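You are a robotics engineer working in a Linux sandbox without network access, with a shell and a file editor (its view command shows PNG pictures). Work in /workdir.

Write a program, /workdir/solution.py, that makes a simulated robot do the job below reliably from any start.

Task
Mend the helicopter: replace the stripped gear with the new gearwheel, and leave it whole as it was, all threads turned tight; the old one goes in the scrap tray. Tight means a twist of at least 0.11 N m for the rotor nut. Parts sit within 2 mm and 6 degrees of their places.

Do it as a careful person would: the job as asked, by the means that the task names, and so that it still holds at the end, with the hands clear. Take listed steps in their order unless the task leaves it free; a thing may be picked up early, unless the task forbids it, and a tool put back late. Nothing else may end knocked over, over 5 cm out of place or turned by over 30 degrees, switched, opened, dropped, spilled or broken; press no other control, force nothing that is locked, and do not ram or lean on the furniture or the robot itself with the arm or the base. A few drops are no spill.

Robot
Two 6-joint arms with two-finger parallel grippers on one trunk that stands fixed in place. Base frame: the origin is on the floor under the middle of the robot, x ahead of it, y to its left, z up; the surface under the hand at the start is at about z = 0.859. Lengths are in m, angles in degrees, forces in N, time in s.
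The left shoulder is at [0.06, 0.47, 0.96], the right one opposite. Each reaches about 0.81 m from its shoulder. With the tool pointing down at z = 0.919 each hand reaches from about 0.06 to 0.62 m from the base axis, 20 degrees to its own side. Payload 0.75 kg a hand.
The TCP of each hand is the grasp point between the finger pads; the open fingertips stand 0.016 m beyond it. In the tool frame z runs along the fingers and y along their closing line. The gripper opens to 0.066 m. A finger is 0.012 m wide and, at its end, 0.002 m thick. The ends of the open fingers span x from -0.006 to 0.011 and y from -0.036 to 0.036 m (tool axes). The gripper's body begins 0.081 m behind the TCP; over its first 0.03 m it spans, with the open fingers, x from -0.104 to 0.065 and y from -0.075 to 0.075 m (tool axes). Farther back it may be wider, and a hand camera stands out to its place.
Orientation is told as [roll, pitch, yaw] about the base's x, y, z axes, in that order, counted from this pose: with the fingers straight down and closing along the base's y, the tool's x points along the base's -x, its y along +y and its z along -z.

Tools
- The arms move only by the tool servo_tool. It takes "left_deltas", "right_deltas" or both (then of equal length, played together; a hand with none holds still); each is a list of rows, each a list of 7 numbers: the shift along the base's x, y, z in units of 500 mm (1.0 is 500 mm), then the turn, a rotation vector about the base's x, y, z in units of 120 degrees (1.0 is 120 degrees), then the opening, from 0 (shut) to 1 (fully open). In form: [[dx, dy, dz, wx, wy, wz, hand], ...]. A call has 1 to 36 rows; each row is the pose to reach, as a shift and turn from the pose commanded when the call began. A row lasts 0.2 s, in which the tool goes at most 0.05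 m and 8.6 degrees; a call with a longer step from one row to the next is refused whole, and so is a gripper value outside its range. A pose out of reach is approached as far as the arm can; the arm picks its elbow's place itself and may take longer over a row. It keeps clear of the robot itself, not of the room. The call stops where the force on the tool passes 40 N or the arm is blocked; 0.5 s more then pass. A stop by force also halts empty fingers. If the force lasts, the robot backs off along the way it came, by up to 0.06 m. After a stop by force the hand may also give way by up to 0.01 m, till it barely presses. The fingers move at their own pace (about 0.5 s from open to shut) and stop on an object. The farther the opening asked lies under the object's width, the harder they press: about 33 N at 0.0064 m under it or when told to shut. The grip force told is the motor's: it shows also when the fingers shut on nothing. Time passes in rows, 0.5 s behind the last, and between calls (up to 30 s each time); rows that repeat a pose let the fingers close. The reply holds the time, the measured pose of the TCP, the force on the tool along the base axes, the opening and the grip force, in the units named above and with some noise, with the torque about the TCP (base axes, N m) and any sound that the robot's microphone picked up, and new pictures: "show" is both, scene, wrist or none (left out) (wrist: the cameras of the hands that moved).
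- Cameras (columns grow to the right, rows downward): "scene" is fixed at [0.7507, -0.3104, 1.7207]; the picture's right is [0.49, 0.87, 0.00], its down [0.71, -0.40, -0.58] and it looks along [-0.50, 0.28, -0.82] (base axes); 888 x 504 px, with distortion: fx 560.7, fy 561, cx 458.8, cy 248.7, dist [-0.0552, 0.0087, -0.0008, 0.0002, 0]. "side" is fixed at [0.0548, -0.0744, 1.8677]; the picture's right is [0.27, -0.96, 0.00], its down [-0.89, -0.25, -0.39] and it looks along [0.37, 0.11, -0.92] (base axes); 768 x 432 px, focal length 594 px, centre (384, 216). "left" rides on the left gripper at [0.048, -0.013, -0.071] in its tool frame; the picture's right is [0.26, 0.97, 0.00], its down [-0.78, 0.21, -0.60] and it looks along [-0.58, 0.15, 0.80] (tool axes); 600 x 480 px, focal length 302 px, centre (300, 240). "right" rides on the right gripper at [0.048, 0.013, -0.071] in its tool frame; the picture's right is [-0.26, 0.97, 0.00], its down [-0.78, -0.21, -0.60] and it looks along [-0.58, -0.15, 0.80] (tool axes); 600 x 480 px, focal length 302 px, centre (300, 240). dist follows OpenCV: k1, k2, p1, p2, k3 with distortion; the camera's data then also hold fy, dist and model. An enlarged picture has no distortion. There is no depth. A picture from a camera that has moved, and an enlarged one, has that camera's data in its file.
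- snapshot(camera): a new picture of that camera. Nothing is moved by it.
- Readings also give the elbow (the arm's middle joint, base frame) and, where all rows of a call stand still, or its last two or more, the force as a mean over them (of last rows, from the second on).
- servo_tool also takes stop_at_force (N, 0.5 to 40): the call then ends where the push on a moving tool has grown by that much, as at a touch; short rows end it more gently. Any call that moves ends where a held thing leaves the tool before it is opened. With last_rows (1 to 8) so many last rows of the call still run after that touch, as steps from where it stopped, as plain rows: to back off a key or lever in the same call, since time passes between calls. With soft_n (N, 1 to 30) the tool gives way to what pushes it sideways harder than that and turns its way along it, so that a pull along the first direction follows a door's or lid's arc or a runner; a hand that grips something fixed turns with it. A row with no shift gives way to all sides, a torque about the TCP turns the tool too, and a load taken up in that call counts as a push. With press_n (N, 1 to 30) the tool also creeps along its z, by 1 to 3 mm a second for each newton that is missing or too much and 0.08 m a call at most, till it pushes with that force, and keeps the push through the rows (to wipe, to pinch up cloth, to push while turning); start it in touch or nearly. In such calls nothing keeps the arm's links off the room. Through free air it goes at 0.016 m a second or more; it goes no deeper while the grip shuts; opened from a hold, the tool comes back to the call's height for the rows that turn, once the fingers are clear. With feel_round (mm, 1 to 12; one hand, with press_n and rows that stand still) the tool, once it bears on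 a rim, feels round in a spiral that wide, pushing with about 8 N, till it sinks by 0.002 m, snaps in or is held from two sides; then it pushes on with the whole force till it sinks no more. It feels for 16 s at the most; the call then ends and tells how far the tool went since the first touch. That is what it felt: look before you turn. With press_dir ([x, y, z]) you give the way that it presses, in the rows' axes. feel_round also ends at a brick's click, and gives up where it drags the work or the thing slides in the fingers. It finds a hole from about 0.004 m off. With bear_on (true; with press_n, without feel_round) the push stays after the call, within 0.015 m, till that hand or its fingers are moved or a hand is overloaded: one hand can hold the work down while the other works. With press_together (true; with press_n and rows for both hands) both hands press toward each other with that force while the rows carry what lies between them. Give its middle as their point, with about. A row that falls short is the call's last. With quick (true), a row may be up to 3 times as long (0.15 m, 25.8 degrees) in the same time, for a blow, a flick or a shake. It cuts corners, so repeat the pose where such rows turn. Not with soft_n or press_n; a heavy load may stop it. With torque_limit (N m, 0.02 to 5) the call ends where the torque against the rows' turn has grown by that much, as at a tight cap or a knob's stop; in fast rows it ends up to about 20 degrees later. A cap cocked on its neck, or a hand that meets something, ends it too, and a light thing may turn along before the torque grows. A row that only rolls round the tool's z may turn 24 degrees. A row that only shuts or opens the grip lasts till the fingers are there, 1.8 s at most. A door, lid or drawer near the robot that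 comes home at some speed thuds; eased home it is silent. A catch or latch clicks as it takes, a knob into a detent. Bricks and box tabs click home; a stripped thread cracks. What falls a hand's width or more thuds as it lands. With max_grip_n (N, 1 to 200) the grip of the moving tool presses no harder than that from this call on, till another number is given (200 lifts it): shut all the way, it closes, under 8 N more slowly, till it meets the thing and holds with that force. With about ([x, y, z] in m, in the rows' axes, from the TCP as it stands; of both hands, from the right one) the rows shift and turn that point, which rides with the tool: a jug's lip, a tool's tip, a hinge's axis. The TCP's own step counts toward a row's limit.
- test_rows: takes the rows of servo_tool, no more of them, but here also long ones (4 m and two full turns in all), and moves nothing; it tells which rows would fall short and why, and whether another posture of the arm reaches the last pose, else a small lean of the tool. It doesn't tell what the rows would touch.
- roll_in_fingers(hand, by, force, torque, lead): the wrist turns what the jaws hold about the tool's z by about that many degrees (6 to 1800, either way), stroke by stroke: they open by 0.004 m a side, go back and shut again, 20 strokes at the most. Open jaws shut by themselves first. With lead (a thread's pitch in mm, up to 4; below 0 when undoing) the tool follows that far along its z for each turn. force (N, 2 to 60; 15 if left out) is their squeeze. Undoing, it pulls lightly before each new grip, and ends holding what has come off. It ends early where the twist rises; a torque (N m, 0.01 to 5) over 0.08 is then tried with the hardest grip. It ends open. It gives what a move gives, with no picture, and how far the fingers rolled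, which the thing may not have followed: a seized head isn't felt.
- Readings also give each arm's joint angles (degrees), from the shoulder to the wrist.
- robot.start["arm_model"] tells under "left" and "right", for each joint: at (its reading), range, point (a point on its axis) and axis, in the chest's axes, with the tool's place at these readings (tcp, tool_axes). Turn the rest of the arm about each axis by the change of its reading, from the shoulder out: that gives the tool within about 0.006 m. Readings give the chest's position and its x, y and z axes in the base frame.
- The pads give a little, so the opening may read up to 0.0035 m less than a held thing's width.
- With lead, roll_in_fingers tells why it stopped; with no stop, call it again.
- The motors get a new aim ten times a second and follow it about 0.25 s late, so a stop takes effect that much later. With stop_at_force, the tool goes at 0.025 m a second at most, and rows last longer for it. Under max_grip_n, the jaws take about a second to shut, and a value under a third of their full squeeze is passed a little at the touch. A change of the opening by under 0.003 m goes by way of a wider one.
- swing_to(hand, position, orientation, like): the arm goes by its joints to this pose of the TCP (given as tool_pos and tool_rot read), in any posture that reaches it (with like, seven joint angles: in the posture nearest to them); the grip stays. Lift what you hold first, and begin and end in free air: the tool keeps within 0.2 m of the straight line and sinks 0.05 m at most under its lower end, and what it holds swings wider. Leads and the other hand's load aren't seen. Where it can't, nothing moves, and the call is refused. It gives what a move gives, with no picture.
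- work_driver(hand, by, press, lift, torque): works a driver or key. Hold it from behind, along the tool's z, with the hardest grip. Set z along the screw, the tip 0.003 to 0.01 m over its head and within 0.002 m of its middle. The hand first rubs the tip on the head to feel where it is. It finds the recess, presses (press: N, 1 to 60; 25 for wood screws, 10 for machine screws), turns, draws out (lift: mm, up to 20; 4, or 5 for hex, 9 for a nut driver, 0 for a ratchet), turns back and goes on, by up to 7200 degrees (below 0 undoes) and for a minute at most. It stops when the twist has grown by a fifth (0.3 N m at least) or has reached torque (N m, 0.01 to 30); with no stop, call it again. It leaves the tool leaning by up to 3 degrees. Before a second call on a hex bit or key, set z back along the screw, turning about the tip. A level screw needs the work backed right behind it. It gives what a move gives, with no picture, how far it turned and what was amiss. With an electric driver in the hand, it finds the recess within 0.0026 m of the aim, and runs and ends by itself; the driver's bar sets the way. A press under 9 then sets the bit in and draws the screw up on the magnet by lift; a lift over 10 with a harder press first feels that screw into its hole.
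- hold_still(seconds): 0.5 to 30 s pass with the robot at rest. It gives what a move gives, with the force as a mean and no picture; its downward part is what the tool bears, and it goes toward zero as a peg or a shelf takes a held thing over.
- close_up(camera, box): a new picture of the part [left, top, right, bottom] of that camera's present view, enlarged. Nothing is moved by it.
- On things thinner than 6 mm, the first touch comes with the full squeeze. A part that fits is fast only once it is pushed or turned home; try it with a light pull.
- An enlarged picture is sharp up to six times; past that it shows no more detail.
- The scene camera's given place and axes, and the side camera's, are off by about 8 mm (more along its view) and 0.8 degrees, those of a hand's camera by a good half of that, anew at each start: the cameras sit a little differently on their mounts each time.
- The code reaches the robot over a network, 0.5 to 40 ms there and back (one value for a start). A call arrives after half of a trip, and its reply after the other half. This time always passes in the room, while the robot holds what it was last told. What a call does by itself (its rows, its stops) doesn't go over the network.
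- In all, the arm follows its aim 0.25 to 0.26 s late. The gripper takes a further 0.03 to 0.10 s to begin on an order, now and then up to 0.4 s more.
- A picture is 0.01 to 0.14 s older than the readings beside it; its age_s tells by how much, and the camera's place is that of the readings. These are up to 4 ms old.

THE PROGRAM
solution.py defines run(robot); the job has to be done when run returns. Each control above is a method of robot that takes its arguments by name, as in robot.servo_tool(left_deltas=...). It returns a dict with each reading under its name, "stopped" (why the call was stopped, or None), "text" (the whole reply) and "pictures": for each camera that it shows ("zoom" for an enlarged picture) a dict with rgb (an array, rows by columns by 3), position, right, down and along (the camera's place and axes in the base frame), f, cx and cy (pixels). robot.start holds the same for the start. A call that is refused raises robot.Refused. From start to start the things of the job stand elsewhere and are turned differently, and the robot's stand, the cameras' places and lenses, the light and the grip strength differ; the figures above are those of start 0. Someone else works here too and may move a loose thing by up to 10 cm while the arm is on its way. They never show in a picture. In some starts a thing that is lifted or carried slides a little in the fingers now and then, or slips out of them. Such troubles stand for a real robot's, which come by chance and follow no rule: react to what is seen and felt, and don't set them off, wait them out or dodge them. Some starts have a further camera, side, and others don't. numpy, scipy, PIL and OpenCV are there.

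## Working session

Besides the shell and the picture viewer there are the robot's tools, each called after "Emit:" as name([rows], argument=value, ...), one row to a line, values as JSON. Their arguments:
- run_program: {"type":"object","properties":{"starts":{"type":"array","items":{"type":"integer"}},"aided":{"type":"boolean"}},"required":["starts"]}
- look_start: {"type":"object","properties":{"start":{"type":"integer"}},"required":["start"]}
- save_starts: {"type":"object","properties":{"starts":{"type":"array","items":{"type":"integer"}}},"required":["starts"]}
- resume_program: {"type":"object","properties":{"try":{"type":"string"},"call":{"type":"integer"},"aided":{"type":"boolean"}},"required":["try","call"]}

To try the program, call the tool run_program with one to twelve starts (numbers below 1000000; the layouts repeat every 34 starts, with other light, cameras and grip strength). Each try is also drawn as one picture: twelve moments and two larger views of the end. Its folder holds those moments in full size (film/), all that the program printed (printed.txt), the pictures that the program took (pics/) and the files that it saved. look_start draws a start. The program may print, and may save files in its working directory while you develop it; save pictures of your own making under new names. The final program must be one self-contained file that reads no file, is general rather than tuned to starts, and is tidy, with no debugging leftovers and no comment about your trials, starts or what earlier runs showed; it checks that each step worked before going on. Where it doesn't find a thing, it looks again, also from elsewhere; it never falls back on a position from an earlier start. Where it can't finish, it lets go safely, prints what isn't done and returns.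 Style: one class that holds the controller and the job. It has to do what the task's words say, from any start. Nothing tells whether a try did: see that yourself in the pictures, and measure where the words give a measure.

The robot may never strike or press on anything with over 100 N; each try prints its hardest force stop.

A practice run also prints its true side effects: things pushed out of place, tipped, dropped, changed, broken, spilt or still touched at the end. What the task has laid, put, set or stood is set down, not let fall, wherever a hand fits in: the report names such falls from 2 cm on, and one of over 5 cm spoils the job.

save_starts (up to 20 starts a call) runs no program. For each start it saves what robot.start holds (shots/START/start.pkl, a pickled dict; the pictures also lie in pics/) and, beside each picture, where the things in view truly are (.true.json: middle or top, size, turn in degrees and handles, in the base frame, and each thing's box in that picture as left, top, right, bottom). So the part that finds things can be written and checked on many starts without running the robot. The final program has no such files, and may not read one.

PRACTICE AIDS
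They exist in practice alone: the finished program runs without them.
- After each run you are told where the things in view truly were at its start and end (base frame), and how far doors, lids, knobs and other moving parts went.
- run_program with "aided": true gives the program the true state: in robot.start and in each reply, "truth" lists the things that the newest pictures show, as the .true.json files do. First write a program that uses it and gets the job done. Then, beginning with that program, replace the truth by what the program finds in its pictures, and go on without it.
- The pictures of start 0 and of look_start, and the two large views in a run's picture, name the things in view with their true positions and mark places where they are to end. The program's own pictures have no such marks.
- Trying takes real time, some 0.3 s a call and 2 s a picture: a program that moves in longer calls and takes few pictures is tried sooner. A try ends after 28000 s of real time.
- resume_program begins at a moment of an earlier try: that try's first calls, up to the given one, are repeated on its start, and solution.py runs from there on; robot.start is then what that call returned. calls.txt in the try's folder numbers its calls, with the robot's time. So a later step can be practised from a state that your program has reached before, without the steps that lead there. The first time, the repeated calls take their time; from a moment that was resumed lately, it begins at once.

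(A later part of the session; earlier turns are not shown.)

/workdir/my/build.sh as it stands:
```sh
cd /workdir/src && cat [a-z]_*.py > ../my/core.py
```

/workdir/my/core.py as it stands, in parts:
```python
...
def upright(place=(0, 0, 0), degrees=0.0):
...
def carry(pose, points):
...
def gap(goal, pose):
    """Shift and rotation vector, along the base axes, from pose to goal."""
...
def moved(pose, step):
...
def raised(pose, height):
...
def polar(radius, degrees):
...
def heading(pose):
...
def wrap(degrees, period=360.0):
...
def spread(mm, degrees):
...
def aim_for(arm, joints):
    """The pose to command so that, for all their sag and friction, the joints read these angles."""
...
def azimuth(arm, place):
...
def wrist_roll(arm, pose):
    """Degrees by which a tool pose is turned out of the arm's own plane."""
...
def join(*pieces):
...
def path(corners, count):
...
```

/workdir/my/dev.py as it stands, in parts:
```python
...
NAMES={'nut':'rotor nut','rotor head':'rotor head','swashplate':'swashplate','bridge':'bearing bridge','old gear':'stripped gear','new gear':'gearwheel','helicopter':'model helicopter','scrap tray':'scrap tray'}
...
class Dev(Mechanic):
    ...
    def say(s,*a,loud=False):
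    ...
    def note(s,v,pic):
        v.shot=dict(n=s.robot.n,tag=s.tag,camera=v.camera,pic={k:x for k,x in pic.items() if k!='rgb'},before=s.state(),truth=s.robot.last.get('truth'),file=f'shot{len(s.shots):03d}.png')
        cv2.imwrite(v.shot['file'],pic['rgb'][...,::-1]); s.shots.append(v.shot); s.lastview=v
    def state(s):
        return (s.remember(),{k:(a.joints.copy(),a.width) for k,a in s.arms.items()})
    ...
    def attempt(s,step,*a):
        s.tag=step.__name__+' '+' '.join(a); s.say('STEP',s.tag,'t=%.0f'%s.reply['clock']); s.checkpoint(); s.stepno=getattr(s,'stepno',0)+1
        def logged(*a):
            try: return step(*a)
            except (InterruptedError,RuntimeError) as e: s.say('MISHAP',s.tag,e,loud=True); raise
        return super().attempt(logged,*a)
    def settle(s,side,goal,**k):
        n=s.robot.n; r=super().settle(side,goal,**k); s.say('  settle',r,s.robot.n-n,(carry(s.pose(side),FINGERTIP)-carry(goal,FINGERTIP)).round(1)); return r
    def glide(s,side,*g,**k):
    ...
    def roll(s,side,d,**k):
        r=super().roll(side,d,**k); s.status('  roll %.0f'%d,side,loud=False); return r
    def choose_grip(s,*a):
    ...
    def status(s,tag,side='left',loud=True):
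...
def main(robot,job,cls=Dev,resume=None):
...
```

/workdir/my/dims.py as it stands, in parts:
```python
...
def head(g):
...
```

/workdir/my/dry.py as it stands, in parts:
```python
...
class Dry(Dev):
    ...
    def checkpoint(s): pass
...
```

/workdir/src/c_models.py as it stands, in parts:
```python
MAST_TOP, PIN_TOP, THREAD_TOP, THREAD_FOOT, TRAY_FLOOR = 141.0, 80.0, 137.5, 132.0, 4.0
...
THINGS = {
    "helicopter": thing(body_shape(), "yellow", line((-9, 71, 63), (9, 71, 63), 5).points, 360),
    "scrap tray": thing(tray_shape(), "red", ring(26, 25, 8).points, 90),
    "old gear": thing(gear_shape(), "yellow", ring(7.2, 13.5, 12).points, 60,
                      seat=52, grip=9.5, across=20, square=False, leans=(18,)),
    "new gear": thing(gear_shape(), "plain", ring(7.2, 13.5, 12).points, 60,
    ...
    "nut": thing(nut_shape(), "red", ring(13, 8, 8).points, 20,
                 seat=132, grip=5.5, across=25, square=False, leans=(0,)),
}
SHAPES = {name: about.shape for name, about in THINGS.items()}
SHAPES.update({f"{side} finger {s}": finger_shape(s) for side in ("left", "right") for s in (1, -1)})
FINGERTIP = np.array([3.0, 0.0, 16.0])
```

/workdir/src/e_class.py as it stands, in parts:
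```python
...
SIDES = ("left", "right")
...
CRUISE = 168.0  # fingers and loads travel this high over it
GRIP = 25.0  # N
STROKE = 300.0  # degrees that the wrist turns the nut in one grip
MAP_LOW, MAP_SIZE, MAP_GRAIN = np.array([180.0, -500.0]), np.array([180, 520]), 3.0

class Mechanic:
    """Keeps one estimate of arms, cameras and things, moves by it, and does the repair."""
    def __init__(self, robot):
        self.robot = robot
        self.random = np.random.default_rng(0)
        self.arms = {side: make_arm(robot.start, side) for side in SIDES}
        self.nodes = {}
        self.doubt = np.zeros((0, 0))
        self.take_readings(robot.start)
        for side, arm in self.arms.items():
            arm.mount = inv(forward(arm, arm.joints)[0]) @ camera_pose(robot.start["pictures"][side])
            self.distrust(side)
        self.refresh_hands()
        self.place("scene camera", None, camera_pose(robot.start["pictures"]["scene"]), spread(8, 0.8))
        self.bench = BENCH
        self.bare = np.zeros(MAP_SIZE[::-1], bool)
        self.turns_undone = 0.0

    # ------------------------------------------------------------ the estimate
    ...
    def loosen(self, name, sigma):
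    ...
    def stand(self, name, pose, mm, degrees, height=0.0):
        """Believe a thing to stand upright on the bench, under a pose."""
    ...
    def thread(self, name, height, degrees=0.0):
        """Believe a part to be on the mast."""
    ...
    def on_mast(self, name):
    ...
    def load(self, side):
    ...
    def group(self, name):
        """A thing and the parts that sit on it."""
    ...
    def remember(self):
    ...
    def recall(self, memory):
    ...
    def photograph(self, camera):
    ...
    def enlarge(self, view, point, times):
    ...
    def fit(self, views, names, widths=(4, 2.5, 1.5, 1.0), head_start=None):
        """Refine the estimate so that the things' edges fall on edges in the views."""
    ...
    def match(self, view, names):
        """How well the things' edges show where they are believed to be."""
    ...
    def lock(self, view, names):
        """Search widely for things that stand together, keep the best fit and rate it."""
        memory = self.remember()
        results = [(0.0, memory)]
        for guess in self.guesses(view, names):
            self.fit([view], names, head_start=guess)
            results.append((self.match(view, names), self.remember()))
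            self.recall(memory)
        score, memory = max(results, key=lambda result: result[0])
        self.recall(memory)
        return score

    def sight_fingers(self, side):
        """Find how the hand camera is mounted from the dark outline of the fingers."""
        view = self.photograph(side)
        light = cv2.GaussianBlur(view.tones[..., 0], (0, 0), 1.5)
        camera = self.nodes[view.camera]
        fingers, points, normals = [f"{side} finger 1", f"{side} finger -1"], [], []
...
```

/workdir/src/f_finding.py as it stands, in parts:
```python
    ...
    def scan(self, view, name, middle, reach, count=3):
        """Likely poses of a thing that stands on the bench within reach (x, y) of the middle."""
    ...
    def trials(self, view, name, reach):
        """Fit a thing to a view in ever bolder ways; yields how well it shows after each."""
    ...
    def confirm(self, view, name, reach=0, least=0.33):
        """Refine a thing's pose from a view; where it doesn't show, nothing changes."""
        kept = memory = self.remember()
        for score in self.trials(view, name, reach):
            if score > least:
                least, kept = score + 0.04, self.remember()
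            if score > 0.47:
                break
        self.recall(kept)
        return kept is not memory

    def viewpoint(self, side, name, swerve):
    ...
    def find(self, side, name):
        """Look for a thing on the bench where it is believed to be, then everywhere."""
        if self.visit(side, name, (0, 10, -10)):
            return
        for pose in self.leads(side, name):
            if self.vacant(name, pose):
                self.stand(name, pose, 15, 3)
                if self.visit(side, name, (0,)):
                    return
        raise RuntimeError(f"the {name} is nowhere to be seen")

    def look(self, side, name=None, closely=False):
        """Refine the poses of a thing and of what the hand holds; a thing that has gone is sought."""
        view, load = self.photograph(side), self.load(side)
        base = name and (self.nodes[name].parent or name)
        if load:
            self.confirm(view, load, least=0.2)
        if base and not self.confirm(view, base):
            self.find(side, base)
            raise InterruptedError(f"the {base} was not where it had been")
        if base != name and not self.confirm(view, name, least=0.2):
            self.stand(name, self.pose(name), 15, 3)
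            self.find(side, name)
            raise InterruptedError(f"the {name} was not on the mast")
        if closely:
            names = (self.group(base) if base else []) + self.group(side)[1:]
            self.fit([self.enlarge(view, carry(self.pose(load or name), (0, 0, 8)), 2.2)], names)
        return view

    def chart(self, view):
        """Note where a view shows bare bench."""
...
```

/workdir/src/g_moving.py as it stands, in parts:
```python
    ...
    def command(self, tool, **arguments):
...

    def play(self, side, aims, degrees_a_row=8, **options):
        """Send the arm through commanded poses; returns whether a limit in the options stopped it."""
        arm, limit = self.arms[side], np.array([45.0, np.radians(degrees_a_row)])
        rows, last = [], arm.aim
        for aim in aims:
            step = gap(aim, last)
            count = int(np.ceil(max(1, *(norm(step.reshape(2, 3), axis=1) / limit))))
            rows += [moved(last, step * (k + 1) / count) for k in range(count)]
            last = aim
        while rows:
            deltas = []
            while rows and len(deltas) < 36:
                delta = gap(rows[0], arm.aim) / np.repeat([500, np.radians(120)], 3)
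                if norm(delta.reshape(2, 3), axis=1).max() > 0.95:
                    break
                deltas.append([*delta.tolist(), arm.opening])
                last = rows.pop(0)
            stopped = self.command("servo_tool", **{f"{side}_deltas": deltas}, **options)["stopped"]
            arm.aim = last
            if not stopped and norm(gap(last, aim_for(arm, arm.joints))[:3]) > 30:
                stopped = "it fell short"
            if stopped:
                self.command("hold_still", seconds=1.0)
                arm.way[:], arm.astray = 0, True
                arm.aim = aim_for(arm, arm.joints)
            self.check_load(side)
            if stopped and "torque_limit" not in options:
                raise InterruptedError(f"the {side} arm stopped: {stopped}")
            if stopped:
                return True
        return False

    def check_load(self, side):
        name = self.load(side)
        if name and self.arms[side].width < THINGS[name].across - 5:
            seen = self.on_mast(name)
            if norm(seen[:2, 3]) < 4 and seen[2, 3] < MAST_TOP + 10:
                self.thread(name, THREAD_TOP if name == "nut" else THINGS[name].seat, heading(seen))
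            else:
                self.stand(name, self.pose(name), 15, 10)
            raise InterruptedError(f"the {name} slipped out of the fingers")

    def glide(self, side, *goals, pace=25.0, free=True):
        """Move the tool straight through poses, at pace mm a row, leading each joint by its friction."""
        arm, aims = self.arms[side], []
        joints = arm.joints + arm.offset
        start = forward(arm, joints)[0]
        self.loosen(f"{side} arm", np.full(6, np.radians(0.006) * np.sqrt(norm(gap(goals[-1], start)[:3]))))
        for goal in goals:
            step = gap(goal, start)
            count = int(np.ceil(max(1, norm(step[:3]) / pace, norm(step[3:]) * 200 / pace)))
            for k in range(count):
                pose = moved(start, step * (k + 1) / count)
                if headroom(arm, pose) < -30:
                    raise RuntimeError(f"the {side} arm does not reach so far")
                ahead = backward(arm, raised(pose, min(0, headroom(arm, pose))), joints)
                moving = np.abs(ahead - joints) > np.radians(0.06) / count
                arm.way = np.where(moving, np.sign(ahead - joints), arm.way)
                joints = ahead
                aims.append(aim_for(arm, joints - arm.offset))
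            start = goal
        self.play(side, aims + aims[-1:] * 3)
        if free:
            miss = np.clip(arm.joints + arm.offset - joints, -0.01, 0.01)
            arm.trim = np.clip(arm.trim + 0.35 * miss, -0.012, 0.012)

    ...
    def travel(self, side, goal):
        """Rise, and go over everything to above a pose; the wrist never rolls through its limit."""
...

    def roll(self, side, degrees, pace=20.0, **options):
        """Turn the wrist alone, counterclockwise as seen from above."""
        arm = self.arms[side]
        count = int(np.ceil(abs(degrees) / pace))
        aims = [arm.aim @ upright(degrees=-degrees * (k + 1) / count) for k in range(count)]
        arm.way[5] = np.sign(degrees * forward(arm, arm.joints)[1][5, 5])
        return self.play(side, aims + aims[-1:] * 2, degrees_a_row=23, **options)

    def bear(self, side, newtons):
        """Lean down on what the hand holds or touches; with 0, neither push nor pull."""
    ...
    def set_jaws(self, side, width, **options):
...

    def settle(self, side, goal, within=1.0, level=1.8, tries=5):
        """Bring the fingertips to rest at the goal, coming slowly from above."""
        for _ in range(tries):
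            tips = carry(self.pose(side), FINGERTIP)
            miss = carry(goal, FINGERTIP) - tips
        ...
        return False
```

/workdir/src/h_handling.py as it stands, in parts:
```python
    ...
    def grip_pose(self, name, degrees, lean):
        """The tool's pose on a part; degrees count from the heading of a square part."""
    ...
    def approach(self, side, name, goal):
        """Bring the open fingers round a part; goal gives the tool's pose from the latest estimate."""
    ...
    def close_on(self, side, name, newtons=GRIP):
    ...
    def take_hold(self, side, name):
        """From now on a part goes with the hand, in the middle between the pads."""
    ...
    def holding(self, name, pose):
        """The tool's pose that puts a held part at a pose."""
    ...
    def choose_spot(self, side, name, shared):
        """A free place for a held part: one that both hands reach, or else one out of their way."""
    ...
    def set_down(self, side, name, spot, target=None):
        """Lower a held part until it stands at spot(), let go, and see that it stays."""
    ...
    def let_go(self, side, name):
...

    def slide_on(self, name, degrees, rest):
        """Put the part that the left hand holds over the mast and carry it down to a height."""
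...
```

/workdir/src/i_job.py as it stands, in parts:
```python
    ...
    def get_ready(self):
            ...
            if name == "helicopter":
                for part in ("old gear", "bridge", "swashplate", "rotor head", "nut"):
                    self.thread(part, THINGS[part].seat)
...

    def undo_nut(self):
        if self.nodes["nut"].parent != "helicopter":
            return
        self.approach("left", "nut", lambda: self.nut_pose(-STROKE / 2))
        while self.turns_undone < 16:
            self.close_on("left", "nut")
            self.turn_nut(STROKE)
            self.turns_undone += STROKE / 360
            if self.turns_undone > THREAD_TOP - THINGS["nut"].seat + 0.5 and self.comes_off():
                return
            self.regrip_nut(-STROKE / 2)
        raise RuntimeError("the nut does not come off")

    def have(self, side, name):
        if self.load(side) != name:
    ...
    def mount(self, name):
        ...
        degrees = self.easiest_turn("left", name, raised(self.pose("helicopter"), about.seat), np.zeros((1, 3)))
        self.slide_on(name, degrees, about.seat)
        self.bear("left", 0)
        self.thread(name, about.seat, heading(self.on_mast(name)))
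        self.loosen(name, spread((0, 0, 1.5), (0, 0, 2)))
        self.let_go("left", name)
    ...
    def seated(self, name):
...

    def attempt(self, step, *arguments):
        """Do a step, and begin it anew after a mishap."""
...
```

```bash
cd /workdir && cp -r src /workdir/my/src_v1 && python3 - <<'EOF'
import re
def sub(f,a,b,n=1):
    s=open(f).read(); assert s.count(a)==n,(f,a,s.count(a)); open(f,'w').write(s.replace(a,b))
def between(f,a,b,new):
    s=open(f).read(); i=s.index(a); j=s.index(b,i) if b else len(s); open(f,'w').write(s[:i]+new+s[j:])

sub('src/c_models.py','seat=132, grip=5.5,','seat=132, grip=2.5,')
sub('src/e_class.py','''GRIP = 25.0  # N
STROKE = 300.0  # degrees that the wrist turns the nut in one grip
''','''GRIP, FIRM_GRIP = 25.0, 200.0  # N at the most
STROKE = 300.0  # degrees that the wrist turns the nut in one grip
THREAD_TURNS = 6.0  # from the nut's seat to where it comes off
TIGHT = 0.11  # N m
ASIDES = [(0, 0)] * 2 + [polar(radius, angle)[:2] for radius in (0.9, 1.6) for angle in (0, 180, 90, 270)]
''')
sub('src/e_class.py','        self.turns_undone = 0.0\n','        self.nut_turns = 0.0\n        self.idle_twists = []\n')

# finding
sub('src/f_finding.py','''        self.recall(memory)
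        for _, pose in self.scan(''','''        self.recall(memory)
        if parent == "helicopter" or "rotor head" in names:
            spinning = name if parent else "rotor head"
            self.loosen(spinning, spread(0, (0, 0, 30)))
            self.lock(view, [spinning])
            self.loosen(name, slack)
            self.fit([view], names)
            yield self.match(view, names)
            self.recall(memory)
        for _, pose in self.scan(''')
between('src/f_finding.py','        kept = memory = self.remember()\n','        self.recall(kept)','''        kept = memory = self.remember()
        bar = min(least, 0.27)  # right where the thing is expected, less proof will do
        for score in self.trials(view, name, reach):
            if score > bar:
                bar, kept = score + 0.04, self.remember()
            if score > 0.47:
                break
            bar = max(bar, least)
''')
sub('src/f_finding.py','''then everywhere."""
''','''then everywhere."""
        self.open_empty_hands()
''')
sub('src/f_finding.py','''        if closely:
            names = (self.group(base) if base else []) + self.group(side)[1:]
            self.fit([self.enlarge(view, carry(self.pose(load or name), (0, 0, 8)), 2.2)], names)
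        return view
''','''        if closely:
            self.look_closely(view, load or name, (self.group(base) if base else []) + self.group(side)[1:])

    def look_closely(self, view, middle, names):
        self.fit([self.enlarge(view, carry(self.pose(middle), (0, 0, 8)), 2.2)], names)
''')

# moving
between('src/g_moving.py','    def settle(',None,'''    def open_empty_hands(self):
        for side, arm in self.arms.items():
            if arm.opening == 0 and not self.load(side):
                self.set_jaws(side, arm.width + 16)

    def settle(self, side, goal, within=1.0, level=1.8):
        """Bring the fingertips to rest at the goal, coming slowly from above."""
        def miss():
            return carry(goal, FINGERTIP) - carry(self.pose(side), FINGERTIP)

        for _ in range(5):
            aside, above = norm(miss()[:2]), -miss()[2]
            if aside < within and abs(above) < level:
                return
            if abs(above) < level:
                self.glide(side, raised(goal, above), pace=0.5)
                continue
            if above < 4:
                self.glide(side, raised(goal, 6), pace=4)
            self.glide(side, goal, pace=1.0)
        if norm(miss()) > 4.5:
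            raise InterruptedError(f"the {side} hand does not get to its place")
''')

between('src/h_handling.py','    def slide_on(',None,'''    def over_mast(self, name, height, degrees, aside=(0, 0)):
        """The tool's pose that puts a held part at a height on the mast."""
        return self.holding(name, self.pose("helicopter") @ upright((*aside, height), degrees))

    def line_up(self, name, degrees, aside):
        self.look("left", "helicopter", closely=True)
        self.settle("left", self.over_mast(name, MAST_TOP + 5, degrees, aside), within=0.8, level=3)

    def sinks_to(self, name, height, degrees, aside=(0, 0)):
        """Press a held part lightly down the mast; returns whether it got to the height."""
        self.glide("left", self.over_mast(name, height - 4, degrees, aside), pace=1.2, free=False)
        return self.on_mast(name)[2, 3] < height + 1.5

    def slide_on(self, name, degrees):
        """Put the part that the left hand holds over the mast and carry it down to its seat."""
        seat = THINGS[name].seat
        self.travel("left", self.over_mast(name, MAST_TOP + 6, degrees))
        for aside in ASIDES:
            self.line_up(name, degrees, aside)
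            if self.sinks_to(name, MAST_TOP - 5, degrees, aside):
                break
            self.glide("left", self.over_mast(name, MAST_TOP + 9, degrees), pace=4, free=False)
        else:
            raise InterruptedError(f"the {name} did not find the mast")
        for aside in ASIDES * 2:
            if self.sinks_to(name, THREAD_FOOT - 5, degrees, aside):
                break
            self.glide("left", self.over_mast(name, THREAD_FOOT + 5, degrees), pace=2, free=False)
        else:
            raise InterruptedError(f"the {name} catches on the thread")
        self.glide("left", self.over_mast(name, seat + 16, degrees), pace=3, free=False)
        self.look("left", "helicopter")
        for spin in (0, 1.2, -1.2, 2.5, -2.5, 4, -4):
            self.glide("left", self.over_mast(name, seat + 13, degrees + spin), pace=2, free=False)
            if self.sinks_to(name, seat + 0.5, degrees + spin):
                return
        raise InterruptedError(f"the {name} did not go down to its seat")

    # ------------------------------------------------------------ turning the nut

    def nut_pose(self, roll):
        """The tool's pose on the nut, the wrist's axis along the mast and the fingers clear of the head."""
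        pose = self.grip_pose("nut", azimuth(self.arms["left"], self.pose("nut")[:3, 3]) + roll, 0)
        return raised(pose, max(0, THREAD_TOP - self.fingertip_height(pose)))

    def fingertip_height(self, pose):
        return carry(inv(self.pose("helicopter")) @ pose, FINGERTIP)[2]

    def grip_nut(self, roll):
        self.approach("left", "nut", lambda: self.nut_pose(roll))
        self.close_on("left", "nut", FIRM_GRIP)

    def regrip_nut(self, roll):
        self.set_jaws("left", THINGS["nut"].across + 11)
        if self.fingertip_height(self.pose("left")) < THREAD_TOP - 2:
            self.glide("left", raised(self.pose("left"), 5), pace=2)
        self.roll("left", roll - wrist_roll(self.arms["left"], self.pose("left")))
        self.loosen("rotor head", spread(0, (0, 0, 2)))
        self.look("left", "nut")
        self.settle("left", self.nut_pose(roll))
        self.close_on("left", "nut", FIRM_GRIP)

    def turn_nut(self, degrees):
        """Roll the gripped nut along its thread; returns the twist that the wrist then reads."""
        turns = degrees / 360
        height = self.on_mast("nut")[2, 3] + turns * (THREAD_TOP - THREAD_FOOT) / THREAD_TURNS
        self.thread("nut", np.clip(height, THREAD_FOOT, THREAD_TOP))
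        self.nut_turns += turns
        self.roll("left", degrees)
        return self.reply["left_wrist_torque"][2]

    def stroke(self, degrees):
        """One long turn, leaning on the nut so that the helicopter stays where it is."""
        self.bear("left", 4)
        self.turn_nut(degrees)
        self.bear("left", 0)

    def height_of_held_nut(self):
        view = self.photograph("left")
        if not self.confirm(view, "helicopter"):
            return np.nan
        self.look_closely(view, "nut", self.group("helicopter"))
        return self.on_mast("nut")[2, 3]

    def comes_off(self):
        """Pull lightly on the gripped nut; if it leaves the mast, the hand keeps it."""
        start, height = self.pose("left"), self.on_mast("nut")[2, 3]
        self.take_hold("left", "nut")
        before = self.height_of_held_nut()
        self.glide("left", raised(start, 8), pace=2, free=False)
        self.loosen("helicopter", spread((1, 1, 2), 0))
        rise = self.height_of_held_nut() - before
        self.stand("helicopter", self.pose("helicopter"), 1, 1)
        if rise > 3:
            self.nut_turns = THREAD_TURNS
            return True
        self.thread("nut", height)
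        self.glide("left", start, pace=2, free=False)
        if np.isnan(rise):
            raise InterruptedError("the helicopter does not show under the nut")
        return False

    def creep(self, newtons):
        """Turn the nut on in short steps, leaning on it; returns its twist once it goes no farther."""
        arm, start = self.arms["left"], heading(self.pose("helicopter"))
        self.bear("left", newtons)
        twists, dragged = [], False
        while (not dragged and wrist_roll(arm, self.pose("left")) > -STROKE / 2
               and self.fingertip_height(self.pose("left")) > THREAD_FOOT + 1):
            reading = self.turn_nut(-6)
            self.idle_twists.append(reading)
            twists.append(reading - np.median(self.idle_twists))
            if twists[-1] > 0.06 or len(twists) % 3 == 0:
                self.loosen("helicopter", spread(0, (0, 0, 4)))
                self.look("left", "helicopter")
                dragged = wrap(start - heading(self.pose("helicopter"))) > 2.5 or twists[-1] > 3 * TIGHT
        self.bear("left", 0)
        return twists[-1] if dragged else None
''')

between('src/i_job.py','    def undo_nut(','    def have(','''    def undo_nut(self):
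        if self.nodes["nut"].parent != "helicopter":
            return
        self.grip_nut(-STROKE / 2)
        while self.nut_turns < 3 * THREAD_TURNS:
            self.stroke(STROKE)
            if self.nut_turns > THREAD_TURNS + 0.3 and self.comes_off():
                return
            self.regrip_nut(-STROKE / 2)
        raise RuntimeError("the nut does not come off")

''')
sub('src/i_job.py','self.slide_on(name, degrees, about.seat)','self.slide_on(name, degrees)')
between('src/i_job.py','    def attempt(',None,'''    def start_nut(self):
        """Set the nut on the mast and turn it until the thread holds it."""
        for aside in ASIDES:
            if self.nodes["nut"].parent == "helicopter":
                self.grip_nut(STROKE / 2)
            else:
                self.have("left", "nut")
                degrees = STROKE / 2 - wrist_roll(self.arms["left"], self.over_mast("nut", THREAD_TOP, 0))
                self.travel("left", self.over_mast("nut", MAST_TOP + 6, degrees))
                self.line_up("nut", degrees, aside)
                self.sinks_to("nut", THREAD_TOP, degrees, aside)
                self.thread("nut", THREAD_TOP)
            self.stroke(-STROKE)
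            if not self.comes_off():
                return
        raise RuntimeError("the nut does not take the thread")

    def tighten_nut(self):
        """Run the nut down, and turn it on until the wrist feels well over the twist that is asked."""
        newtons = 9
        self.grip_nut(STROKE / 2)
        while self.nut_turns > -4 and newtons < 16:
            if self.nut_turns > 1.6 and self.on_mast("nut")[2, 3] > THREAD_FOOT + 1:
                self.stroke(-STROKE)
            else:
                reached = self.creep(newtons)
                if reached is not None and reached > 1.3 * TIGHT:
                    print(f"The nut is tight at about {reached:.2f} N m.")
                    return self.let_go("left", "nut")
                newtons += 3 * (reached is not None)
            self.regrip_nut(STROKE / 2)
        raise RuntimeError("the nut does not get tight")

    def inspect(self):
        self.find("left", "helicopter")
        for name in STACK[1:]:
            self.loosen(name, spread((0, 0, 0.5), (0, 0, 2)))
        self.look("left", "nut", closely=True)
        for name in ("new gear", *STACK[1:]):
            if not self.seated(name):
                raise RuntimeError(f"the {name} does not sit right")

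    def unload(self, side):
        name = self.load(side)
        if name and self.round_mast(name):
            self.sinks_to(name, THREAD_TOP if name == "nut" else THINGS[name].seat, heading(self.on_mast(name)))
            self.release(name)
            self.let_go(side, name)
        elif name:
            spot = self.choose_spot(side, name, shared=False)
            self.set_down(side, name, lambda: spot)

    def withdraw(self):
        """Put down what the hands hold, and take them clear."""
        for side in SIDES:
            for step in (self.unload, self.rest):
                try:
                    self.attempt(step, side)
                except (RuntimeError, self.robot.Refused) as trouble:
                    print(f"The {side} hand is not clear: {trouble}.")

    def attempt(self, step, *arguments):
        """Do a step, and begin it anew after a mishap."""
        for _ in range(6):
            try:
                self.open_empty_hands()
                return step(*arguments)
            except InterruptedError as mishap:
                print(f"Trying again: {mishap}.")
        raise RuntimeError("it went wrong again and again")

    def steps(self):
        return [
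            ("find the helicopter and the new gear", self.get_ready),
            ("undo the nut", self.undo_nut),
            *((f"lay the {name} aside", self.lay_aside, name) for name in STACK[::-1]),
            ("bring the right hand", self.call_right_hand),
            ("put the old gear in the scrap tray", self.scrap_old_gear),
            *((f"mount the {name}", self.mount, name) for name in ("new gear", *STACK[1:-1])),
            ("start the nut", self.start_nut),
            ("tighten the nut", self.tighten_nut),
            ("see that all parts sit right", self.inspect)]

    def repair(self):
        steps = self.steps()
        try:
            while steps:
                self.attempt(*steps[0][1:])
                del steps[0]
            print("The helicopter is mended.")
        except (RuntimeError, self.robot.Refused) as trouble:
            print(f"Stopped: {trouble}. Not done: {'; '.join(step[0] for step in steps)}.")
        self.withdraw()


def run(robot):
    Mechanic(robot).repair()
''')
sub('src/i_job.py','for part in ("old gear", "bridge", "swashplate", "rotor head", "nut"):','for part in STACK:')
sub('src/c_models.py','SHAPES = {name','STACK = ("old gear", "bridge", "swashplate", "rotor head", "nut")\nSHAPES = {name')

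between('src/g_moving.py','    def play(','    def glide(','''    def play(self, side, aims, degrees_a_row=8, **options):
        """Send the arm through commanded poses."""
        arm, limit = self.arms[side], np.array([45.0, np.radians(degrees_a_row)])
        rows, last = [], arm.aim
        for aim in aims:
            step = gap(aim, last)
            count = int(np.ceil(max(1, *(norm(step.reshape(2, 3), axis=1) / limit))))
            rows += [moved(last, step * (k + 1) / count) for k in range(count)]
            last = aim
        while rows:
            deltas = []
            while rows and len(deltas) < 36:
                delta = gap(rows[0], arm.aim) / np.repeat([500, np.radians(120)], 3)
                if norm(delta.reshape(2, 3), axis=1).max() > 0.95:
                    break
                deltas.append([*delta.tolist(), arm.opening])
                last = rows.pop(0)
            stopped = self.command("servo_tool", **{f"{side}_deltas": deltas}, **options)["stopped"]
            arm.aim = last
            if not stopped and norm(gap(last, aim_for(arm, arm.joints))[:3]) > 30:
                stopped = "it fell short"
            if stopped:
                self.command("hold_still", seconds=1.0)
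                arm.way[:], arm.astray = 0, True
                arm.aim = aim_for(arm, arm.joints)
            name = self.load(side)
            if name and arm.width < THINGS[name].across - 5:
                self.release(name)
                raise InterruptedError(f"the {name} slipped out of the fingers")
            if stopped:
                raise InterruptedError(f"the {side} arm stopped: {stopped}")

    def round_mast(self, name):
        x, y, z = self.on_mast(name)[:3, 3]
        return np.hypot(x, y) < 4 and z < MAST_TOP + 10

    def release(self, name):
        """Believe a part that has left the hand to have sunk straight down."""
        if self.round_mast(name):
            self.thread(name, THREAD_TOP if name == "nut" else THINGS[name].seat, heading(self.on_mast(name)))
        else:
            self.stand(name, self.pose(name), 15, 10)

''')
sub('src/g_moving.py','''    def roll(self, side, degrees, pace=20.0, **options):
        """Turn the wrist alone, counterclockwise as seen from above."""
        arm = self.arms[side]
        count = int(np.ceil(abs(degrees) / pace))
''','''    def roll(self, side, degrees):
        """Turn the wrist alone, counterclockwise as seen from above."""
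        arm = self.arms[side]
        count = 1 + int(abs(degrees) / 20.5)
''')
sub('src/g_moving.py','        return self.play(side, aims + aims[-1:] * 2, degrees_a_row=23, **options)','        self.play(side, aims + aims[-1:] * 2, degrees_a_row=23)')
sub('src/i_job.py','''        self.thread(name, about.seat, heading(self.on_mast(name)))
''','''        self.thread(name, about.seat, heading(self.on_mast(name)))
''')
EOF
bash my/build.sh && python3 -c "import sys; sys.path.insert(0,'my'); import core" && grep -n "idle_twists" src/*.py
```

```text
src/e_class.py:33:        self.idle_twists = []
src/h_handling.py:253:            self.idle_twists.append(reading)
src/h_handling.py:254:            twists.append(reading - np.median(self.idle_twists))
```

```bash
cd /workdir && cat > my/ed.py <<'EOF'
def sub(f,a,b,n=1):
    s=open(f).read(); assert s.count(a)==n,(f,a,s.count(a)); open(f,'w').write(s.replace(a,b))
def between(f,a,b,new):
    s=open(f).read(); i=s.index(a); j=s.index(b,i) if b else len(s); open(f,'w').write(s[:i]+new+s[j:])
EOF
python3 - <<'EOF'
import sys; sys.path.insert(0,'my')
from ed import *
sub('src/e_class.py','self.idle_twists = []','self.twists = []')
sub('src/h_handling.py','''"""Roll the gripped nut along its thread; returns the twist that the wrist then reads."""''','''"""Roll the gripped nut along its thread, and note the wrist's twist where it tightens."""''')
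sub('src/h_handling.py','''        return self.reply["left_wrist_torque"][2]
''','''        if degrees < 0:
            self.twists.append(self.reply["left_wrist_torque"][2])
''')
between('src/h_handling.py','    def creep(',None,'''    def creep(self, newtons):
        """Turn the nut on in short steps, leaning on it; returns its twist if it goes no farther."""
        arm, start, reached = self.arms["left"], heading(self.pose("helicopter")), None
        self.bear("left", newtons)
        while (reached is None and wrist_roll(arm, self.pose("left")) > -STROKE / 2
               and self.fingertip_height(self.pose("left")) > THREAD_FOOT + 1):
            self.turn_nut(-6)
            beyond_friction = self.twists[-1] - np.median(self.twists)
            if beyond_friction > TIGHT / 2 or len(self.twists) % 3 == 0:
                self.loosen("helicopter", spread(0, (0, 0, 4)))
                self.look("left", "helicopter")
                if wrap(start - heading(self.pose("helicopter"))) > 2.5 or beyond_friction > 3 * TIGHT:
                    reached = beyond_friction
        self.bear("left", 0)
        return reached
''')
sub('my/dev.py','''n=s.robot.n; r=super().settle(side,goal,**k); s.say('  settle',r,s.robot.n-n,(carry(s.pose(side),FINGERTIP)-carry(goal,FINGERTIP)).round(1)); return r''','''n=s.robot.n
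        try: super().settle(side,goal,**k)
        finally: s.say('  settle',s.robot.n-n,(carry(s.pose(side),FINGERTIP)-carry(goal,FINGERTIP)).round(1))''')
sub('my/dev.py','''s.status('  roll %.0f'%d,side,loud=False); return r''','''s.status('  roll %.0f turns %.2f '%(d,s.nut_turns)+str([s.robot.truth[NAMES[n]]['yaw'] for n in ('nut','rotor head','swashplate','helicopter') if NAMES[n] in s.robot.truth]),side,loud=False); return r
    def height_of_held_nut(s):
        r=super().height_of_held_nut(); s.say('  nut height %.1f'%r); return r''')
sub('my/dev.py',"s.checkpoint(); s.stepno=getattr(s,'stepno',0)+1","")
EOF
bash my/build.sh
cat > solution.py <<'EOF'
import sys; sys.path.insert(0,'/workdir/my')
from dev import *
def run(robot): main(robot,lambda m:m.repair())
EOF
cd my && timeout 200 python3 dry.py 0 2>&1 | tail -12
```

```text
spot (left, nut) [ 83. 226.] -120;grip (left, rotor head) (-90, 0);spot (left, rotor head) [  2. 343.] 0;grip (left, swashplate) (-90, 0);spot (left, swashplate) [ 65. 127.] 90;grip (left, bridge) (-90, 0);spot (left, bridge) [-106.  280.] 0;grip (left, old gear) (320, 18);spot (left, old gear) [ -88. -116.] -30;grip (right, old gear) (60, 18);grip (left, new gear) (330, 0);grip (left, bridge) (-90, 0);grip (left, swashplate) (-90, 0);grip (left, rotor head) (-90, 0);grip (left, nut) (340, 0);
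551 MISHAP start_nut  the nut does not take the thread
Stopped: the nut does not take the thread. Not done: start the nut; tighten the nut; see that all parts sit right.
0 calls 557 pics 163 t 1021 cpu 34
```

Emit:
run_program(starts=[0,5,19,31], aided=true)

```text
start 0: the program ran to its end; ended at 1169 s after 645 calls; force stops 0; side effects: none; picture: runs/020_start0/film.png
truly, at the start (base frame, m): gearwheel middle [0.348, 0.279, 0.876], turned -93.0 degrees; bearing bridge middle [0.448, 0.12, 0.945], turned -90.0 degrees; swashplate middle [0.448, 0.12, 0.961], turned -90.0 degrees; rotor head middle [0.448, 0.12, 0.985], turned -90.0 degrees; rotor nut middle [0.448, 0.12, 1.006], turned -90.0 degrees; stripped gear middle [0.448, 0.12, 0.928], turned -90.0 degrees; scrap tray top [0.413, -0.265, 0.872], turned -90.0 degrees; model helicopter middle [0.448, 0.042, 0.938], turned -90.0 degrees; scrap tray middle [0.413, -0.265, 0.881], turned -90.0 degrees; nut driver middle [0.605, 0.27, 0.877], turned 180.0 degrees; brass wool ball middle [0.62, -0.04, 0.888], turned -90.0 degrees
truly, at the end (base frame, m): gearwheel middle [0.43, 0.131, 0.928], turned -99.0 degrees; bearing bridge middle [0.43, 0.131, 0.945], turned -99.0 degrees; swashplate middle [0.43, 0.131, 0.961], turned -99.0 degrees; rotor head middle [0.43, 0.131, 0.985], turned -99.0 degrees; rotor nut middle [0.43, 0.131, 1.006], turned 88.0 degrees; stripped gear middle [0.417, -0.264, 0.88], turned -151.0 degrees; scrap tray top [0.413, -0.265, 0.872], turned -90.0 degrees; white battery plug middle [0.607, 0.559, 0.872], turned 179.0 degrees; white battery minus lead middle [0.609, 0.633, 0.872]; white battery plus lead middle [0.616, 0.633, 0.872]; scrap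 tray middle [0.413, -0.265, 0.881], turned -90.0 degrees; flight battery middle [0.608, 0.729, 0.883], turned -91.0 degrees
truly, parts that move: pitch stick turns from 0 (shut) to 27 (open) degrees: -0 at the start, -0 to -0 on the way, -0 at the end; roll gimbal turns from 0 (shut) to 25 (open) degrees: 0 at the start, 0 to 0 on the way, 0 at the end; tape measure hook slides from 0 (shut) to 50 (open) mm: -0 at the start, -0 to -0 on the way, -0 at the end; rear left motor turns from 0 (shut) to 360 (open) degrees: -0 at the start, -0 to -0 on the way, -0 at the end; temperature dial turns from 0 (shut) to 240 (open) degrees: 0 at the start, 0 to 0 on the way, 0 at the end; throttle stick turns from -27 (shut) to 27 (open) degrees: -27 at the start, -27 to -27 on the way, -27 at the end; transmitter power switch turns from -12 (shut) to 12 (open) degrees: -12 at the start, -12 to -12 on the way, -12 at the end; charge current dial turns from 0 (shut) to 240 (open) degrees: 0 at the start, 0 to 0 on the way, 0 at the end
64 MISHAP undo_nut  the left hand does not get to its place
Trying again: the left hand does not get to its place.
286 MISHAP mount new gear the new gear slipped out of the fingers
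Trying again: the new gear slipped out of the fingers.
398 MISHAP mount rotor head the rotor head slipped out of the fingers
Trying again: the rotor head slipped out of the fingers.
The nut is tight at about 0.25 N m.
The helicopter is mended.

start 5: the program ran to its end; ended at 1148 s after 678 calls; force stops 0; side effects: none; picture: runs/020_start5/film.png
truly, at the start (base frame, m): gearwheel middle [0.441, 0.499, 0.876], turned -55.0 degrees; bearing bridge middle [0.448, 0.27, 0.945], turned -90.0 degrees; swashplate middle [0.448, 0.27, 0.961], turned -90.0 degrees; rotor head middle [0.448, 0.27, 0.985], turned -90.0 degrees; rotor nut middle [0.448, 0.27, 1.006], turned -90.0 degrees; stripped gear middle [0.448, 0.27, 0.928], turned -90.0 degrees; scrap tray top [0.413, -0.115, 0.872], turned -90.0 degrees; model helicopter middle [0.448, 0.192, 0.938], turned -90.0 degrees; nut driver middle [0.605, 0.42, 0.877], turned 180.0 degrees; speed controller board middle [0.64, 0.29, 0.882], turned -90.0 degrees; flight battery middle [0.665, 0.491, 0.883], turned 91.0 degrees; blue battery plus lead middle [0.653, 0.587, 0.872]; blue battery minus lead middle [0.661, 0.587, 0.872]
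truly, at the end (base frame, m): gearwheel middle [0.442, 0.271, 0.928], turned -97.0 degrees; bearing bridge middle [0.442, 0.271, 0.945], turned -96.0 degrees; swashplate middle [0.442, 0.271, 0.961], turned -97.0 degrees; rotor head middle [0.442, 0.271, 0.985], turned -98.0 degrees; rotor nut middle [0.442, 0.271, 1.006], turned 163.0 degrees; stripped gear middle [0.413, -0.115, 0.88], turned -150.0 degrees; scrap tray top [0.413, -0.115, 0.872], turned -90.0 degrees; model helicopter middle [0.433, 0.193, 0.938], turned -97.0 degrees; white battery plug middle [0.607, 0.71, 0.872], turned 179.0 degrees; nut driver middle [0.605, 0.42, 0.877], turned 180.0 degrees; blue battery plus lead middle [0.653, 0.587, 0.872]
truly, parts that move: temperature dial turns from 0 (shut) to 240 (open) degrees: 0 at the start, 0 to 0 on the way, 0 at the end; pitch stick turns from 0 (shut) to 27 (open) degrees: -0 at the start, -0 to -0 on the way, -0 at the end; tape measure hook slides from 0 (shut) to 50 (open) mm: -0 at the start, -0 to -0 on the way, -0 at the end; throttle stick turns from -27 (shut) to 27 (open) degrees: -27 at the start, -27 to -27 on the way, -27 at the end; transmitter power switch turns from -12 (shut) to 12 (open) degrees: -12 at the start, -12 to -12 on the way, -12 at the end; fume fan switch turns from -12 (shut) to 12 (open) degrees: -12 at the start, -12 to -12 on the way, -12 at the end; fan rotor turns from 0 (shut) to 360 (open) degrees: 0 at the start, 0 to 0 on the way, 0 at the end; soldering station switch turns from -12 (shut) to 12 (open) degrees: -12 at the start, -12 to -12 on the way, -12 at the end
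The nut is tight at about 0.33 N m.
The helicopter is mended.

start 19: the program ran to its end; ended at 1115 s after 629 calls; force stops 0; side effects: none; picture: runs/020_start19/film.png
truly, at the start (base frame, m): gearwheel middle [0.285, 0.194, 0.876], turned 55.0 degrees; bearing bridge middle [0.398, 0.17, 0.945], turned -90.0 degrees; swashplate middle [0.398, 0.17, 0.961], turned -90.0 degrees; rotor head middle [0.398, 0.17, 0.985], turned -90.0 degrees; rotor nut middle [0.398, 0.17, 1.006], turned -90.0 degrees; stripped gear middle [0.398, 0.17, 0.928], turned -90.0 degrees; scrap tray top [0.363, -0.215, 0.872], turned -90.0 degrees; model helicopter middle [0.398, 0.092, 0.938], turned -90.0 degrees; scrap tray middle [0.363, -0.215, 0.881], turned -90.0 degrees; nut driver middle [0.555, 0.32, 0.877], turned 180.0 degrees; speed controller board middle [0.59, 0.19, 0.882], turned -90.0 degrees; flight battery middle [0.615, 0.391, 0.883], turned 91.0 degrees
truly, at the end (base frame, m): gearwheel middle [0.392, 0.169, 0.928], turned 84.0 degrees; bearing bridge middle [0.392, 0.17, 0.945], turned -97.0 degrees; swashplate middle [0.392, 0.169, 0.961], turned -97.0 degrees; rotor head middle [0.392, 0.169, 0.985], turned -98.0 degrees; rotor nut middle [0.392, 0.169, 1.006], turned 73.0 degrees; stripped gear middle [0.365, -0.212, 0.88], turned -91.0 degrees; scrap tray top [0.363, -0.215, 0.872], turned -90.0 degrees; white battery plug middle [0.557, 0.61, 0.872], turned 179.0 degrees; blue battery plug middle [0.61, 0.56, 0.872], turned 1.0 degrees; blue battery plus lead middle [0.603, 0.487, 0.872]; blue battery minus lead middle [0.611, 0.487, 0.872]; nut driver middle [0.555, 0.32, 0.877], turned 180.0 degrees
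truly, parts that move: pitch stick turns from 0 (shut) to 27 (open) degrees: -0 at the start, -0 to -0 on the way, -0 at the end; roll gimbal turns from 0 (shut) to 25 (open) degrees: 0 at the start, 0 to 0 on the way, 0 at the end; tape measure hook slides from 0 (shut) to 50 (open) mm: -0 at the start, -0 to -0 on the way, -0 at the end; temperature dial turns from 0 (shut) to 240 (open) degrees: 0 at the start, 0 to 0 on the way, 0 at the end; throttle stick turns from -27 (shut) to 27 (open) degrees: -27 at the start, -27 to -27 on the way, -27 at the end; transmitter power switch turns from -12 (shut) to 12 (open) degrees: -12 at the start, -12 to -12 on the way, -12 at the end; stop button slides from 0 (shut) to 2 (open) mm: -0 at the start, -0 to -0 on the way, -0 at the end; charge current dial turns from 0 (shut) to 240 (open) degrees: 0 at the start, 0 to 0 on the way, 0 at the end
The nut is tight at about 0.23 N m.
The helicopter is mended.

start 31: the program ran to its end; ended at 1196 s after 661 calls; force stops 0; side effects: none; picture: runs/020_start31/film.png
truly, at the start (base frame, m): gearwheel middle [0.597, 0.212, 0.876], turned 62.0 degrees; bearing bridge middle [0.498, 0.22, 0.945], turned -90.0 degrees; swashplate middle [0.498, 0.22, 0.961], turned -90.0 degrees; rotor head middle [0.498, 0.22, 0.985], turned -90.0 degrees; rotor nut middle [0.498, 0.22, 1.006], turned -90.0 degrees; stripped gear middle [0.498, 0.22, 0.928], turned -90.0 degrees; scrap tray top [0.463, -0.165, 0.872], turned -90.0 degrees; model helicopter middle [0.498, 0.142, 0.938], turned -90.0 degrees; scrap tray middle [0.463, -0.165, 0.881], turned -90.0 degrees
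truly, at the end (base frame, m): gearwheel middle [0.492, 0.219, 0.928], turned 138.0 degrees; bearing bridge middle [0.492, 0.219, 0.945], turned -102.0 degrees; swashplate middle [0.492, 0.219, 0.961], turned -102.0 degrees; rotor head middle [0.492, 0.219, 0.985], turned -101.0 degrees; rotor nut middle [0.492, 0.219, 1.006], turned -174.0 degrees; stripped gear middle [0.463, -0.164, 0.88], turned -150.0 degrees; scrap tray top [0.463, -0.165, 0.872], turned -90.0 degrees
truly, parts that move: temperature dial turns from 0 (shut) to 240 (open) degrees: 0 at the start, 0 to 0 on the way, 0 at the end; pitch stick turns from 0 (shut) to 27 (open) degrees: -0 at the start, -0 to -0 on the way, -0 at the end; tape measure hook slides from 0 (shut) to 50 (open) mm: -0 at the start, -0 to -0 on the way, -0 at the end; throttle stick turns from -27 (shut) to 27 (open) degrees: -27 at the start, -27 to -27 on the way, -27 at the end; transmitter power switch turns from -12 (shut) to 12 (open) degrees: -12 at the start, -12 to -12 on the way, -12 at the end; roll gimbal turns from 0 (shut) to 25 (open) degrees: 0 at the start, 0 to 0 on the way, 0 at the end; fume fan switch turns from -12 (shut) to 12 (open) degrees: -12 at the start, -12 to -12 on the way, -12 at the end; fan rotor turns from 0 (shut) to 360 (open) degrees: 0 at the start, 0 to 0 on the way, 0 at the end
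The nut is tight at about 0.17 N m.
The helicopter is mended.
```

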